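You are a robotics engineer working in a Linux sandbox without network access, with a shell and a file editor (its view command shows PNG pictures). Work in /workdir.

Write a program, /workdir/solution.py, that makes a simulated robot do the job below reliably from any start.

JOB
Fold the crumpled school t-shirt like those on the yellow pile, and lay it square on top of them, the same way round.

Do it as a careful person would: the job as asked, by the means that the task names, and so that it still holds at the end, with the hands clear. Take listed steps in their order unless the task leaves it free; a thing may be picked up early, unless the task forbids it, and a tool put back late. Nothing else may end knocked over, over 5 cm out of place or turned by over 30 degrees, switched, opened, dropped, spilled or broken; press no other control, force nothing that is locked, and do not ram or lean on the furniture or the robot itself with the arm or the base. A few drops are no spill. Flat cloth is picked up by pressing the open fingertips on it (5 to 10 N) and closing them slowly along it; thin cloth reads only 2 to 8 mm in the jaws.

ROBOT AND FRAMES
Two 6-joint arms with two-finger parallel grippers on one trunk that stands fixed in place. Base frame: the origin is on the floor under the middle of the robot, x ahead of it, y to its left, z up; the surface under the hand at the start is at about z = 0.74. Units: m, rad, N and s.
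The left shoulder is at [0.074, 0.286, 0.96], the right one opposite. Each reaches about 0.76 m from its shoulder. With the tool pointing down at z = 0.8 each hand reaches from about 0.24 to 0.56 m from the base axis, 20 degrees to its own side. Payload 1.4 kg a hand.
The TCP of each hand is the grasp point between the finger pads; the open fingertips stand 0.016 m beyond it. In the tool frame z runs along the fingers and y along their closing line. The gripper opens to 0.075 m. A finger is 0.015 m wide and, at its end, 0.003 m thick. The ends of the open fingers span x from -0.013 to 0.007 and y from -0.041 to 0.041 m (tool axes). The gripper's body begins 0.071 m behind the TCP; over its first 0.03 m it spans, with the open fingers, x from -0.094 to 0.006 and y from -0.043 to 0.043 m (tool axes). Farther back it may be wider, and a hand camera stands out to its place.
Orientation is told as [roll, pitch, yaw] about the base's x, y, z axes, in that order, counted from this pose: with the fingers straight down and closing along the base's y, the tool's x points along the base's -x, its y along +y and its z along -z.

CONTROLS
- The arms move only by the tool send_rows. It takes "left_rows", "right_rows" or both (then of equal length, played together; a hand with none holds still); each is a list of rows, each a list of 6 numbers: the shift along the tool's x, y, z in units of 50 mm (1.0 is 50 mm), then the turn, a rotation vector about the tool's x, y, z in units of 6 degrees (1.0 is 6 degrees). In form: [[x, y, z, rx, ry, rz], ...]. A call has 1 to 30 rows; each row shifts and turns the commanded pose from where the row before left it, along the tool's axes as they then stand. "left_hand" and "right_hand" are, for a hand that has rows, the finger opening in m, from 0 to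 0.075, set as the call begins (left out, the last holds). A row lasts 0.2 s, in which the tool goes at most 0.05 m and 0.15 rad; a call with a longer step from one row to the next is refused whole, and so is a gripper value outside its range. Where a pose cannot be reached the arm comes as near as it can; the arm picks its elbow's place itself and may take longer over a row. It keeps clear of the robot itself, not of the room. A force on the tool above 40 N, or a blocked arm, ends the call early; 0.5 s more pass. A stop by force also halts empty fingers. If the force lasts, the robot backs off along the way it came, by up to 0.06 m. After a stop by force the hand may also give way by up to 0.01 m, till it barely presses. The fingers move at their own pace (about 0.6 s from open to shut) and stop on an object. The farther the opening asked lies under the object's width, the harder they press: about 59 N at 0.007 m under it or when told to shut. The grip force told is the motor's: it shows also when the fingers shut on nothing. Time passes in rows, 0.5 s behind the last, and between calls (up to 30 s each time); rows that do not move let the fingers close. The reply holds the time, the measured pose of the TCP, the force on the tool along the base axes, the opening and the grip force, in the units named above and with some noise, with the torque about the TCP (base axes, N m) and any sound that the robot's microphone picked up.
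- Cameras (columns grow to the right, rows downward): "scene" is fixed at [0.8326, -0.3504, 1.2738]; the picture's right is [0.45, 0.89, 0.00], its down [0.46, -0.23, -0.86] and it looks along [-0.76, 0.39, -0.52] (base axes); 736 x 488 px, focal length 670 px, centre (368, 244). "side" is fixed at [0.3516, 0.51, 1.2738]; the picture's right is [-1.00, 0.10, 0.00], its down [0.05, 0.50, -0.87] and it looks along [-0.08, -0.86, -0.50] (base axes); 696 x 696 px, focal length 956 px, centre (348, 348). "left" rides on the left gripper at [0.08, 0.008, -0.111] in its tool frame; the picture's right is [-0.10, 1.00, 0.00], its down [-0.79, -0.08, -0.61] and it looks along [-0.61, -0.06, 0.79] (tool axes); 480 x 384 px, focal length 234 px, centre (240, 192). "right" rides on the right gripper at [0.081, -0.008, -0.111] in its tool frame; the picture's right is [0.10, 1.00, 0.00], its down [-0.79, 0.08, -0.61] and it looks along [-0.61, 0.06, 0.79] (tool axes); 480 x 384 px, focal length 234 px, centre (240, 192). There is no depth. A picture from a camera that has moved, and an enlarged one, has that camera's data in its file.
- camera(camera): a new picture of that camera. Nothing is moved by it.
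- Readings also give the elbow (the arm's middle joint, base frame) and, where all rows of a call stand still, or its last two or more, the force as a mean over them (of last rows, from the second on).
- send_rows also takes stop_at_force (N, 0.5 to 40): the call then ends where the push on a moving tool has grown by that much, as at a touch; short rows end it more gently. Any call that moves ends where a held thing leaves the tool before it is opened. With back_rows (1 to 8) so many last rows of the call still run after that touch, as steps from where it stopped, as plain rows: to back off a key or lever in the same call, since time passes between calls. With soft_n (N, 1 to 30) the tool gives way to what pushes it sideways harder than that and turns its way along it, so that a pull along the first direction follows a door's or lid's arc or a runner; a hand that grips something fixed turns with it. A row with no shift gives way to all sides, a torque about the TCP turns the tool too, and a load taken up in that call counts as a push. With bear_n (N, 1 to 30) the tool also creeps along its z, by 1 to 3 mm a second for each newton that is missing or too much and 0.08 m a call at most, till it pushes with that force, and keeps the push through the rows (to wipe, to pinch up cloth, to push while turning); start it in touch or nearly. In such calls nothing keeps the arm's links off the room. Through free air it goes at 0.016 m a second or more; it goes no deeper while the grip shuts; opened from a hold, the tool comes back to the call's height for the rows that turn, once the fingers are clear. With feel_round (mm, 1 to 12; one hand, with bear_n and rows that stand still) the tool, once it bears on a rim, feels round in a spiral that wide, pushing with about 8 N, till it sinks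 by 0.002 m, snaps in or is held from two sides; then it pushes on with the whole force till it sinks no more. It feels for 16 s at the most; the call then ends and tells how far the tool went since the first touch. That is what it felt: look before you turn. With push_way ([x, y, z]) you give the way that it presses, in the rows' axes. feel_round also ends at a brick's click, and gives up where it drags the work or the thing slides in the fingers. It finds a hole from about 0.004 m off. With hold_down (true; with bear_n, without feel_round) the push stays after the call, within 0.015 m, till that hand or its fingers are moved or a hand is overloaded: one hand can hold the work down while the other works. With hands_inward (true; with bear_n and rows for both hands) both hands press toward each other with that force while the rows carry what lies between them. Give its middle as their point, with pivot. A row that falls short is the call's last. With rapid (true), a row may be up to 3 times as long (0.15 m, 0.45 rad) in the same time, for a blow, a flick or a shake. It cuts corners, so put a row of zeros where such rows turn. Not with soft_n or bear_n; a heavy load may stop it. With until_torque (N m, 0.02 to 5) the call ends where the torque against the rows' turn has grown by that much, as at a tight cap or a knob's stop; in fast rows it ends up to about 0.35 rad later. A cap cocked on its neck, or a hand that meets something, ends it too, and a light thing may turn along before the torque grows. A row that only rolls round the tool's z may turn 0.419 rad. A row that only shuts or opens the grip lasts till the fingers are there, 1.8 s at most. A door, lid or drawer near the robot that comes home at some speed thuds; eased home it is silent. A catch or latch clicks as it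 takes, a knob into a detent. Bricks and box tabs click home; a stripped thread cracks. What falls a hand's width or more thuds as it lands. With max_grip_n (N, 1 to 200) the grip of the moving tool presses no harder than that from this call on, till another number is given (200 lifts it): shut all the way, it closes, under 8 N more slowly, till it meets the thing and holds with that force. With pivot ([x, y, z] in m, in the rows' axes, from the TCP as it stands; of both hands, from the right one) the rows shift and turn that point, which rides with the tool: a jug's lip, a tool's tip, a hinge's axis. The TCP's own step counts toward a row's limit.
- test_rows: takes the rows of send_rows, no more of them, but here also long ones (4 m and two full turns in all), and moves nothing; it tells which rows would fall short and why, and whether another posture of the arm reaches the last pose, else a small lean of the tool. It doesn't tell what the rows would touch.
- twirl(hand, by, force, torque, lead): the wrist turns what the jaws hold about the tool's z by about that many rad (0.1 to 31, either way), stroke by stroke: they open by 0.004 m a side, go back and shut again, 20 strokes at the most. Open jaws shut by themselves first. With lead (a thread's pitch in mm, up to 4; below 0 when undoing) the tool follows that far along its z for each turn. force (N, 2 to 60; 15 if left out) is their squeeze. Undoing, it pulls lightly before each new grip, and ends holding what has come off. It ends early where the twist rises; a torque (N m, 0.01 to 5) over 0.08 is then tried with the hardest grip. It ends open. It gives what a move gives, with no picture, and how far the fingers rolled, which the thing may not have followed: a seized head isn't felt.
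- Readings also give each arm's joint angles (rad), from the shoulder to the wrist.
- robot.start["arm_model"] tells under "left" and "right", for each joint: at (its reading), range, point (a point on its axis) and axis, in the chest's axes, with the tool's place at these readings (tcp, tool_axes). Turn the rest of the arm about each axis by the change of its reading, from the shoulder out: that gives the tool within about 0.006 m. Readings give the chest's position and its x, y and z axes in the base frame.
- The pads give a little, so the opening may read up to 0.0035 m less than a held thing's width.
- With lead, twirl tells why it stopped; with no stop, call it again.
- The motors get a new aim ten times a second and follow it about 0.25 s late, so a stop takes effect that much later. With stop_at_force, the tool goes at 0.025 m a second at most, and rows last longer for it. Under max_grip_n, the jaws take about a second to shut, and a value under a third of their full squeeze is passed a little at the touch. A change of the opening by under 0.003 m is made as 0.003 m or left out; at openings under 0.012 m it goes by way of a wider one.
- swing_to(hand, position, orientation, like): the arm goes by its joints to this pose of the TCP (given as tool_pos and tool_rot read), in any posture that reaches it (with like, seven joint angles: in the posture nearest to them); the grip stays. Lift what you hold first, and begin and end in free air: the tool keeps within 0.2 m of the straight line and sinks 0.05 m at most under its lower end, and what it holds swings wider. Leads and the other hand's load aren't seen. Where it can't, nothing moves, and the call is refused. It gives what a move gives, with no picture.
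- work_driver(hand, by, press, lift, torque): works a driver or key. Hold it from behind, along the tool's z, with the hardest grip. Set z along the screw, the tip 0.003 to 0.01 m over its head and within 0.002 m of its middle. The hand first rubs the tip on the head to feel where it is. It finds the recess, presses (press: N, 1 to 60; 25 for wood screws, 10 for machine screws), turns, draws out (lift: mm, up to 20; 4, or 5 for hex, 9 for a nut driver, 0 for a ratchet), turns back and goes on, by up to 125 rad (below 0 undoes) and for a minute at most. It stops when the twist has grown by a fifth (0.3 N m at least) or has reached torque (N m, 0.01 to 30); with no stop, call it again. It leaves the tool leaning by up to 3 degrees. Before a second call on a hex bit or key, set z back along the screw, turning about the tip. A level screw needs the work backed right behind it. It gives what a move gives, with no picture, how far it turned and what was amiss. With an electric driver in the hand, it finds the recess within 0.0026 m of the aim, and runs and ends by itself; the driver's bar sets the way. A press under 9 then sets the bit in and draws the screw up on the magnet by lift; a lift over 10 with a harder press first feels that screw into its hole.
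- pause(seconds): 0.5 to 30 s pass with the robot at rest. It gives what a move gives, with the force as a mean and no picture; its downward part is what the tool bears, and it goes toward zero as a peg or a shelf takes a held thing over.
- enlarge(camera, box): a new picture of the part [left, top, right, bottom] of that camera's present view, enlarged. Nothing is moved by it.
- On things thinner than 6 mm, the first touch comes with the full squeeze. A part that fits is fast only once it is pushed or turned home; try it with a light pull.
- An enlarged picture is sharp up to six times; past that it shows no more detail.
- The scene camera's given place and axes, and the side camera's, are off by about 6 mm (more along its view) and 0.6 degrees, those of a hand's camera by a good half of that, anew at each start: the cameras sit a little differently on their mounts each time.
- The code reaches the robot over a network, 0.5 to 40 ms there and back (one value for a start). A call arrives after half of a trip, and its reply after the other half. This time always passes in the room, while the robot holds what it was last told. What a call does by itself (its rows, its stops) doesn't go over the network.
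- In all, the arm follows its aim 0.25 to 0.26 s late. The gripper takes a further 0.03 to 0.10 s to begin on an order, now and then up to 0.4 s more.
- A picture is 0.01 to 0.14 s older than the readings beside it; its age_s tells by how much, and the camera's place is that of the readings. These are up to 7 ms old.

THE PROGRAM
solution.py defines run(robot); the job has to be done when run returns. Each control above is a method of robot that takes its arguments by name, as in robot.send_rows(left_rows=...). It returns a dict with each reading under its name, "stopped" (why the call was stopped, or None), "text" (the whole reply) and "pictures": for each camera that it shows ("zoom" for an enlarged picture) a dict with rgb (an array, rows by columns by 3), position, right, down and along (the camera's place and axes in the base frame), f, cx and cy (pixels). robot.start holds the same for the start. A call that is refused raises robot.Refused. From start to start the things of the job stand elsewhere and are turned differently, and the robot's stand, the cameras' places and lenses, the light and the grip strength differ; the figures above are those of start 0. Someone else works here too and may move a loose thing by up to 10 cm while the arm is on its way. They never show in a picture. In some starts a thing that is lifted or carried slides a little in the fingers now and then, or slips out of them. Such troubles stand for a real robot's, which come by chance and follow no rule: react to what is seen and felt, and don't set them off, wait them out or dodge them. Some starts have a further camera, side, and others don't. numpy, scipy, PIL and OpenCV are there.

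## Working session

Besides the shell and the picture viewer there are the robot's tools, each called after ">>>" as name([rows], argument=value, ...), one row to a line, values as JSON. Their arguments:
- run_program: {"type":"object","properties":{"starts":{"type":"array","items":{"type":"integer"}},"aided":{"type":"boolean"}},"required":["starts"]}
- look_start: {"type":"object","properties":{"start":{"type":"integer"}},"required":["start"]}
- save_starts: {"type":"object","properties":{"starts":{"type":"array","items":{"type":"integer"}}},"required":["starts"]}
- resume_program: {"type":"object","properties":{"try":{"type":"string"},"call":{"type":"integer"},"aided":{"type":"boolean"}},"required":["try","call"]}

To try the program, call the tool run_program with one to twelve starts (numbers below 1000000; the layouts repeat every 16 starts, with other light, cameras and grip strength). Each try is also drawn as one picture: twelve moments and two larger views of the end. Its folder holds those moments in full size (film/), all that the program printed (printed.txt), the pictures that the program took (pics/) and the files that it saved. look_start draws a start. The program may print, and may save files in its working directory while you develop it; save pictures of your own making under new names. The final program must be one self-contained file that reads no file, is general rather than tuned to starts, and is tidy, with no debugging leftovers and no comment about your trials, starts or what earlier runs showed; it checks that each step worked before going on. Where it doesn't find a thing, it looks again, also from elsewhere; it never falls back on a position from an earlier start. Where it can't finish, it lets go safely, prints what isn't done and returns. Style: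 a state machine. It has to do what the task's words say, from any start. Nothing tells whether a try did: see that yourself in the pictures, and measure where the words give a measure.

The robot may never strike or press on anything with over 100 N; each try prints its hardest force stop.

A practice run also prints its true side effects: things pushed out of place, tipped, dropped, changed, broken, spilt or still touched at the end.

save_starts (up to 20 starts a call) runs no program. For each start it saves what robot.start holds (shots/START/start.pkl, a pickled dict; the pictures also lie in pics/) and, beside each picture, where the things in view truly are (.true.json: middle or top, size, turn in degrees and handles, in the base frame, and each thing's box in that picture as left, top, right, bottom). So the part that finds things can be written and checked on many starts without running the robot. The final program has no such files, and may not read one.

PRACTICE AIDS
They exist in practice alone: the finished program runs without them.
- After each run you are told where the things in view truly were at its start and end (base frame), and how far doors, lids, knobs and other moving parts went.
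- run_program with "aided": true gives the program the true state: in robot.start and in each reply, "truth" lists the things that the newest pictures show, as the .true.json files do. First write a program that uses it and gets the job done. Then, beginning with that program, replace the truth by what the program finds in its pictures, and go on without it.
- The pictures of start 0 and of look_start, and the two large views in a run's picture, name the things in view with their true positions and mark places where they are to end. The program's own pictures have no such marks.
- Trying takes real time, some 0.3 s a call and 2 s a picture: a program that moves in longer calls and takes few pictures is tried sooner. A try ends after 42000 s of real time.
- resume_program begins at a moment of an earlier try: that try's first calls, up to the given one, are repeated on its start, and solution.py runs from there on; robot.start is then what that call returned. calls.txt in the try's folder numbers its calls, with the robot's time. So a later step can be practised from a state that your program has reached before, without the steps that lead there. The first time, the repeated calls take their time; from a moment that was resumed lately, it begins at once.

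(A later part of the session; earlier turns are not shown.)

View /tmp/v1.png

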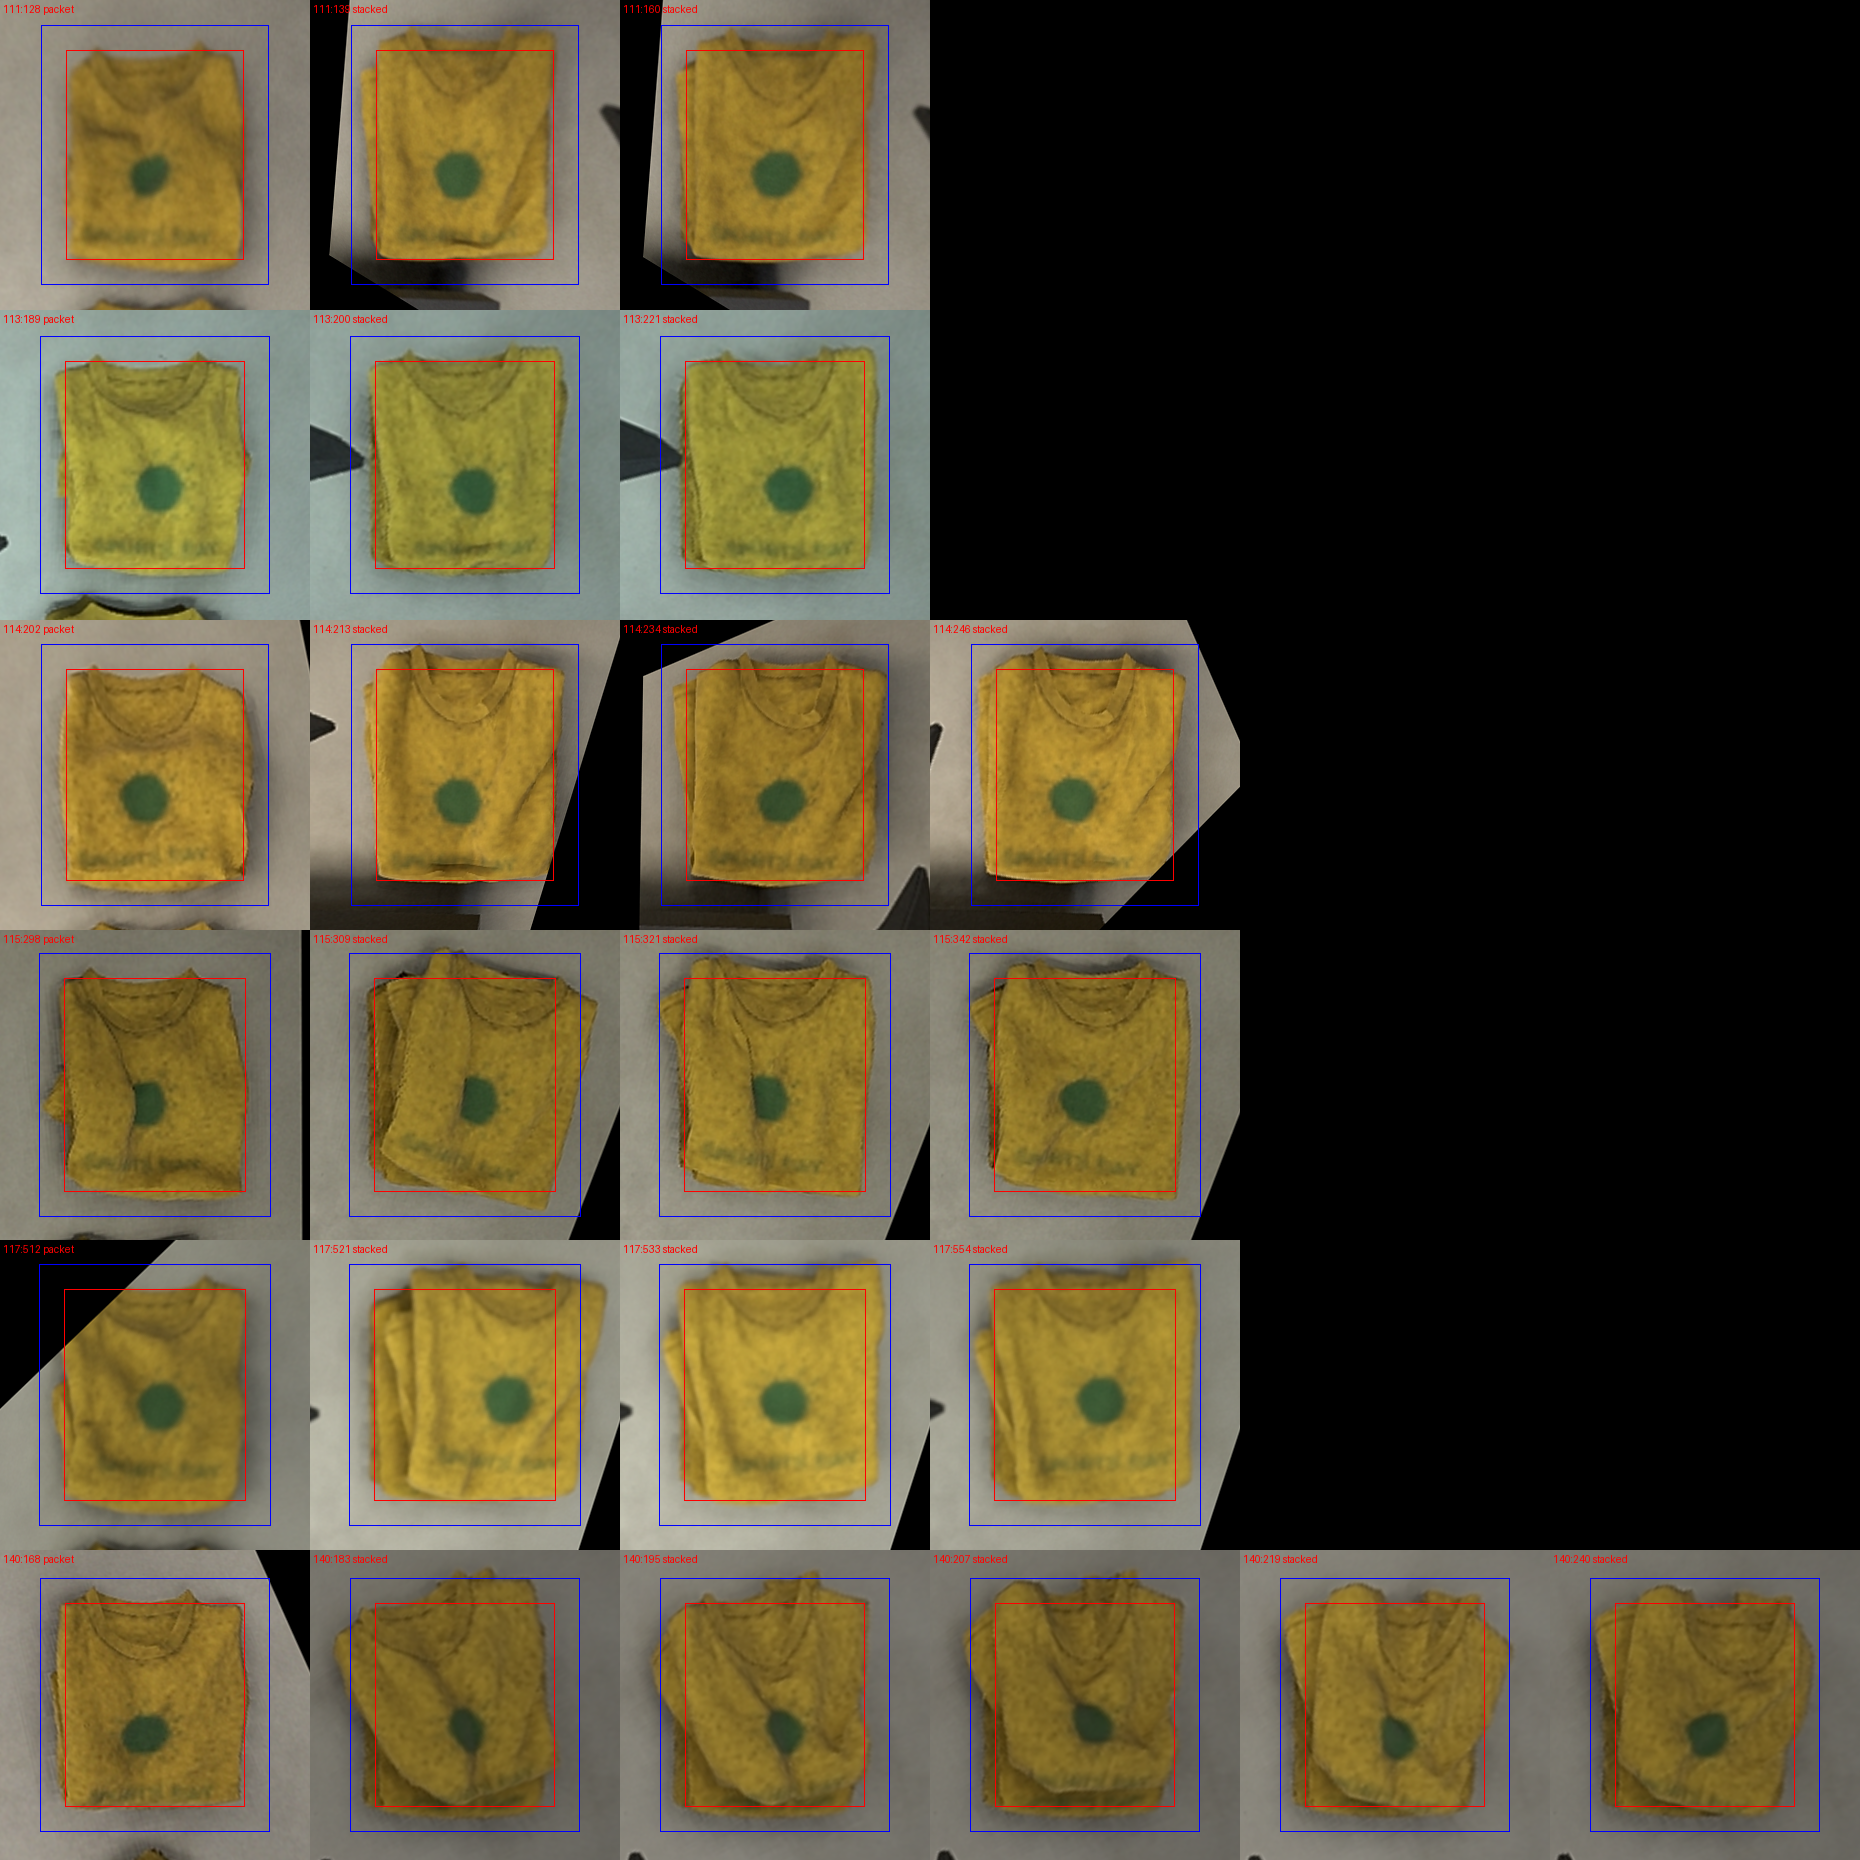

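View /tmp/v.png

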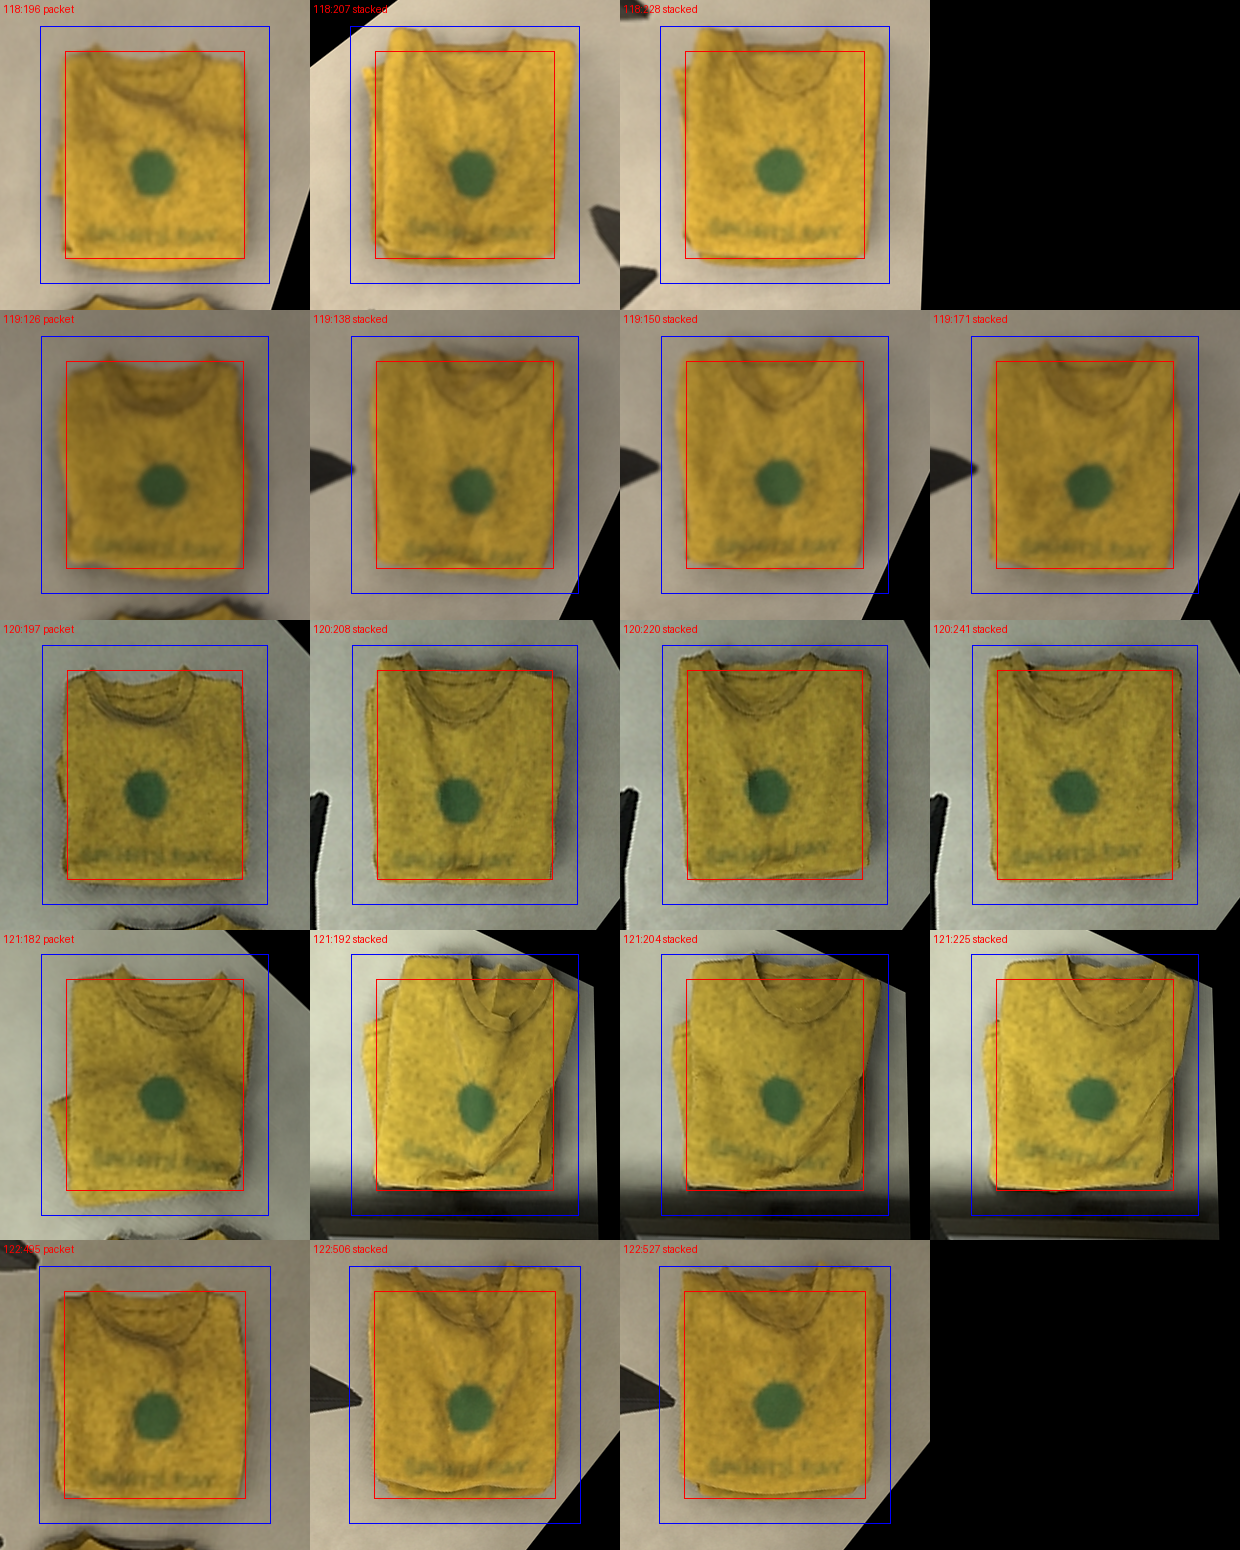

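```bash
cd /workdir && ls runs | awk -F_ '{print $1}' | uniq -c | tail -16 | tr '\n' ' '; echo; for r in 030 031 032 033 034 035 036 037 038 039; do for d in runs/${r}_*; do [ -d $d ] && echo "$d $(grep -c DEV $d/solution.py) $(wc -l < $d/calls.txt) $(tail -1 $d/printed.txt | cut -c1-60)"; done; done
```

```text
     12 028      12 029      12 030       1 031       3 032      12 033       1 034       1 035      12 036      12 037       6 038       6 039       1 040       1 041       3 042      12 043 
runs/030_start48 28 144 take_corners the shirt is not folded
runs/030_start49 28 186 None None
runs/030_start50 28 200 recover the folded shirt is not on the pile
runs/030_start51 28 206 None None
runs/030_start53 28 167 lay_down the shirt is not folded
runs/030_start54 28 205 None None
runs/030_start55 28 155 None None
runs/030_start56 28 163 None None
runs/030_start57 28 219 take_back the shirt does not lie neatly on the pile
runs/030_start58 28 151 trail the shirt is not folded
runs/030_start59 28 153 None None
runs/030_start60 28 239 lay_down the shirt is not folded
runs/031_start50 28 61 
runs/032_start68 0 91 not done: the shirt is not folded
runs/032_start77 0 91 not done: the shirt is not folded
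runs/032_start78 0 97 not done: the shirt is not folded
runs/033_start64 0 151 the shirt lies folded on the pile
runs/033_start65 0 248 the shirt lies folded on the pile
runs/033_start66 0 214 the shirt lies folded on the pile
runs/033_start67 0 446 not done: the shirt is not folded
runs/033_start69 0 193 the shirt lies folded on the pile
runs/033_start70 0 208 the shirt lies folded on the pile
runs/033_start71 0 158 the shirt lies folded on the pile
runs/033_start72 0 174 the shirt lies folded on the pile
runs/033_start73 0 217 the shirt lies folded on the pile
runs/033_start74 0 179 the shirt lies folded on the pile
runs/033_start75 0 342 the shirt lies folded on the pile
runs/033_start76 0 381 the shirt lies folded on the pile
runs/034_start4   
runs/035_start13   
runs/036_start108 27 225 None None
runs/036_start80 27 196 None None
runs/036_start81 27 223 None None
runs/036_start82 27 195 None None
runs/036_start83 27 367 None None
runs/036_start85 27 262 None None
runs/036_start86 27 233 None None
runs/036_start87 27 253 None None
runs/036_start88 27 280 None None
runs/036_start89 27 228 None None
runs/036_start90 27 210 None None
runs/036_start92 27 434 None None
runs/037_start101 0 790 the shirt lies folded on the pile
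runs/037_start102 0 240 the shirt lies folded on the pile
runs/037_start103 0 181 the shirt lies folded on the pile
runs/037_start104 0 328 the shirt lies folded on the pile
runs/037_start105 0 239 the shirt lies folded on the pile
runs/037_start106 0 353 the shirt lies folded on the pile
runs/037_start107 0 360 the shirt lies folded on the pile
runs/037_start124 0 403 the shirt lies folded on the pile
runs/037_start96 0 332 the shirt lies folded on the pile
runs/037_start97 0 233 the shirt lies folded on the pile
runs/037_start98 0 228 the shirt lies folded on the pile
runs/037_start99 0 695 not done: the shirt is not folded
runs/038_start21 26 67 
runs/038_start37 26 71 
runs/038_start5 26 73 
runs/038_start53 26 33 <run_path>.Setback: no pile is in sight
runs/038_start69 26 64 
runs/038_start85 26 64 
runs/039_start21 26 74 
runs/039_start37 26 75 
runs/039_start5 26 80 
runs/039_start53 26 76 
runs/039_start69 26 75 
runs/039_start85 26 75 grep: runs/034_start4/solution.py: No such file or directory
bash: runs/034_start4/calls.txt: No such file or directory
tail: cannot open 'runs/034_start4/printed.txt' for reading: No such file or directory
grep: runs/035_start13/solution.py: No such file or directory
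bash: runs/035_start13/calls.txt: No such file or directory
tail: cannot open 'runs/035_start13/printed.txt' for reading: No such file or directory
```

```bash
cd /workdir
export OMP_NUM_THREADS=1 OPENBLAS_NUM_THREADS=1; (python dev/replay.py 037 96 97 98 101 102 103 104 105 106 107 124 > /tmp/a.txt 2>&1 &  python dev/replay.py 033 64 65 66 69 70 71 72 73 74 75 76 > /tmp/b.txt 2>&1; wait); cat /tmp/a.txt /tmp/b.txt | grep -v " pile \[" | cut -c1-150
```

```text
== 96
273 packet [0.229 0.188 0.995 0.012] [-0.016  0.008]
283 packet [0.227 0.184 0.993 0.012] [-0.015  0.007]
294 stacked badge [-0.017 -0.004] 0.024 pile moved [0. 0.] shift [0.001 0.014] 0.192 error 0.036 missed 0.076
306 stacked badge [-0.011  0.008] 0.026 pile moved [0. 0.] shift [-0.002  0.003] 0.07 error 0.011 missed 0.062
327 stacked badge [-0.011  0.006] 0.024 pile moved [0. 0.] shift [-0.002  0.005] 0.087 error 0.015 missed 0.062
== 97
176 packet [0.219 0.197 0.989 0.014] [-0.03   0.009]
185 packet [0.21  0.199 0.992 0.011] [-0.022 -0.   ]
196 packet [0.21  0.196 0.996 0.01 ] [-0.025  0.004]
207 stacked badge [-0.024 -0.003] 0.028 pile moved [0. 0.] shift [-0.001  0.006] -0.035 error 0.01 missed 0.085
228 stacked badge [-0.014 -0.004] 0.027 pile moved [-0.003  0.   ] shift [-0.013  0.011] 0.0 error 0.017 missed 0.05
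== 98
170 packet [0.224 0.183 0.997 0.012] [-0.017 -0.006]
179 packet [0.216 0.182 0.989 0.009] [-0.018 -0.007]
190 stacked badge [-0.015 -0.002] 0.026 pile moved [0. 0.] shift [-0.004 -0.007] -0.105 error 0.019 missed 0.078
202 stacked badge [-0.014 -0.008] 0.025 pile moved [0. 0.] shift [-0.005  0.002] 0.053 error 0.011 missed 0.098
223 stacked badge [-0.015 -0.008] 0.023 pile moved [0. 0.] shift [-0.004  0.002] 0.053 error 0.01 missed 0.103
== 101
658 packet [0.224 0.185 0.997 0.01 ] [-0.02   0.001]
667 packet [0.221 0.197 1.    0.013] [-0.019 -0.007]
723 packet [0.218 0.193 0.995 0.007] [-0.017 -0.005]
741 packet [0.22  0.192 0.998 0.01 ] [-0.016 -0.013]
752 stacked badge [-0.008 -0.054] 0.022 pile moved [0. 0.] shift [-0.011  0.039] 0.087 error 0.05 missed 0.101
764 stacked badge [-0.011 -0.012] 0.018 pile moved [0. 0.] shift [-0.005  0.004] -0.018 error 0.009 missed 0.111
785 stacked badge [-0.005 -0.015] 0.02 pile moved [ 0.003 -0.   ] shift [-0.008  0.007] -0.035 error 0.015 missed 0.087
== 102
183 packet [0.22  0.188 0.996 0.01 ] [-0.021 -0.009]
193 packet [0.216 0.182 0.995 0.01 ] [-0.013 -0.006]
203 packet [0.216 0.183 0.995 0.008] [-0.014 -0.007]
214 stacked badge [-0.015 -0.01 ] 0.026 pile moved [0. 0.] shift [-0.005  0.001] 0.07 error 0.013 missed 0.098
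235 stacked badge [-0.014 -0.011] 0.023 pile moved [0. 0.] shift [-0.004  0.002] 0.07 error 0.012 missed 0.109
== 103
123 packet [0.217 0.189 0.993 0.01 ] [-0.019 -0.001]
132 packet [0.217 0.187 0.994 0.012] [-0.015 -0.009]
143 stacked badge [-0.019 -0.011] 0.02 pile moved [0. 0.] shift [-0.001  0.004] 0.105 error 0.016 missed 0.079
155 stacked badge [-0.016 -0.002] 0.021 pile moved [0. 0.] shift [-0.002 -0.005] 0.0 error 0.005 missed 0.07
176 stacked badge [-0.015  0.002] 0.019 pile moved [0. 0.] shift [-0.    -0.006] 0.0 error 0.006 missed 0.077
== 104
244 packet [0.221 0.194 0.997 0.011] [-0.031  0.004]
260 packet [0.211 0.184 1.002 0.007] [-0.028  0.006]
279 packet [0.213 0.191 1.002 0.011] [-0.026  0.003]
290 stacked badge [-0.025 -0.004] 0.021 pile moved [0. 0.] shift [-0.004  0.006] 0.053 error 0.013 missed 0.066
302 stacked badge [-0.025  0.003] 0.022 pile moved [0. 0.] shift [-0.003  0.001] 0.053 error 0.009 missed 0.062
323 stacked badge [-0.025  0.002] 0.019 pile moved [0. 0.] shift [-0.001  0.001] 0.018 error 0.004 missed 0.062
== 105
171 packet [0.23  0.182 0.996 0.009] [-0.019  0.009]
181 packet [0.226 0.176 1.    0.008] [-0.019  0.003]
191 packet [0.225 0.178 0.999 0.009] [-0.02   0.001]
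201 stacked badge [-0.013  0.008] 0.02 pile moved [0. 0.] shift [-0.005 -0.009] -0.07 error 0.018 missed 0.064
213 stacked badge [-0.015  0.003] 0.021 pile moved [0. 0.] shift [-0.003  0.002] 0.07 error 0.011 missed 0.077
234 stacked badge [-0.016  0.014] 0.018 pile moved [0. 0.] shift [-0.002 -0.013] 0.053 error 0.019 missed 0.07
== 106
189 packet [0.217 0.193 0.996 0.01 ] [-0.02  -0.018]
294 packet [0.217 0.197 0.991 0.01 ] [-0.027 -0.004]
306 packet [0.216 0.195 0.996 0.011] [-0.023 -0.004]
316 packet [0.216 0.194 0.996 0.013] [-0.025 -0.002]
327 stacked badge [-0.027 -0.004] 0.02 pile moved [0. 0.] shift [-0.001 -0.001] -0.035 error 0.005 missed 0.082
348 stacked badge [-0.026 -0.004] 0.02 pile moved [0. 0.] shift [0.001 0.002] -0.018 error 0.004 missed 0.07
== 107
208 packet [0.221 0.196 0.968 0.013] [-0.021 -0.008]
218 packet [0.223 0.195 0.968 0.013] [-0.022 -0.006]
301 packet [0.223 0.192 0.996 0.011] [-0.024  0.006]
311 packet [0.225 0.188 0.998 0.01 ] [-0.023  0.007]
322 stacked badge [-0.023  0.009] 0.021 pile moved [0. 0.] shift [-0.002 -0.007] -0.105 error 0.019 missed 0.075
334 stacked badge [-0.023  0.006] 0.02 pile moved [0. 0.] shift [-0.001 -0.002] -0.018 error 0.004 missed 0.084
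355 stacked badge [-0.022  0.004] 0.02 pile moved [0. 0.] shift [-0.002 -0.   ] -0.035 error 0.005 missed 0.076
== 124
358 packet [0.216 0.175 1.    0.011] [-0.023  0.004]
367 packet [0.217 0.179 0.996 0.008] [-0.02   0.009]
377 stacked badge [-0.022  0.007] 0.027 pile moved [0. 0.] shift [0.001 0.003] 0.018 error 0.005 missed 0.066
398 stacked badge [-0.016  0.004] 0.025 pile moved [0. 0.] shift [-0.002  0.005] 0.018 error 0.007 missed 0.057
== 64
Traceback (most recent call last):
  File "/workdir/dev/replay.py", line 72, in <module>
    print('==',s); one(f'/workdir/runs/{sys.argv[1]}_start{s}')
                   ~~~^^^^^^^^^^^^^^^^^^^^^^^^^^^^^^^^^^^^^^^^^
  File "/workdir/dev/replay.py", line 31, in one
    own=[v for v in views if v.lens.hand==h]; arm.white=table_white(own)
                                                        ~~~~~~~~~~~^^^^^
  File "/workdir/solution.py", line 462, in table_white
    pixels = np.concatenate([view.rgb[view.clear][::7] for view in views]) + 2.0
             ~~~~~~~~~~~~~~^^^^^^^^^^^^^^^^^^^^^^^^^^^^^^^^^^^^^^^^^^^^^^^
ValueError: need at least one array to concatenate
```

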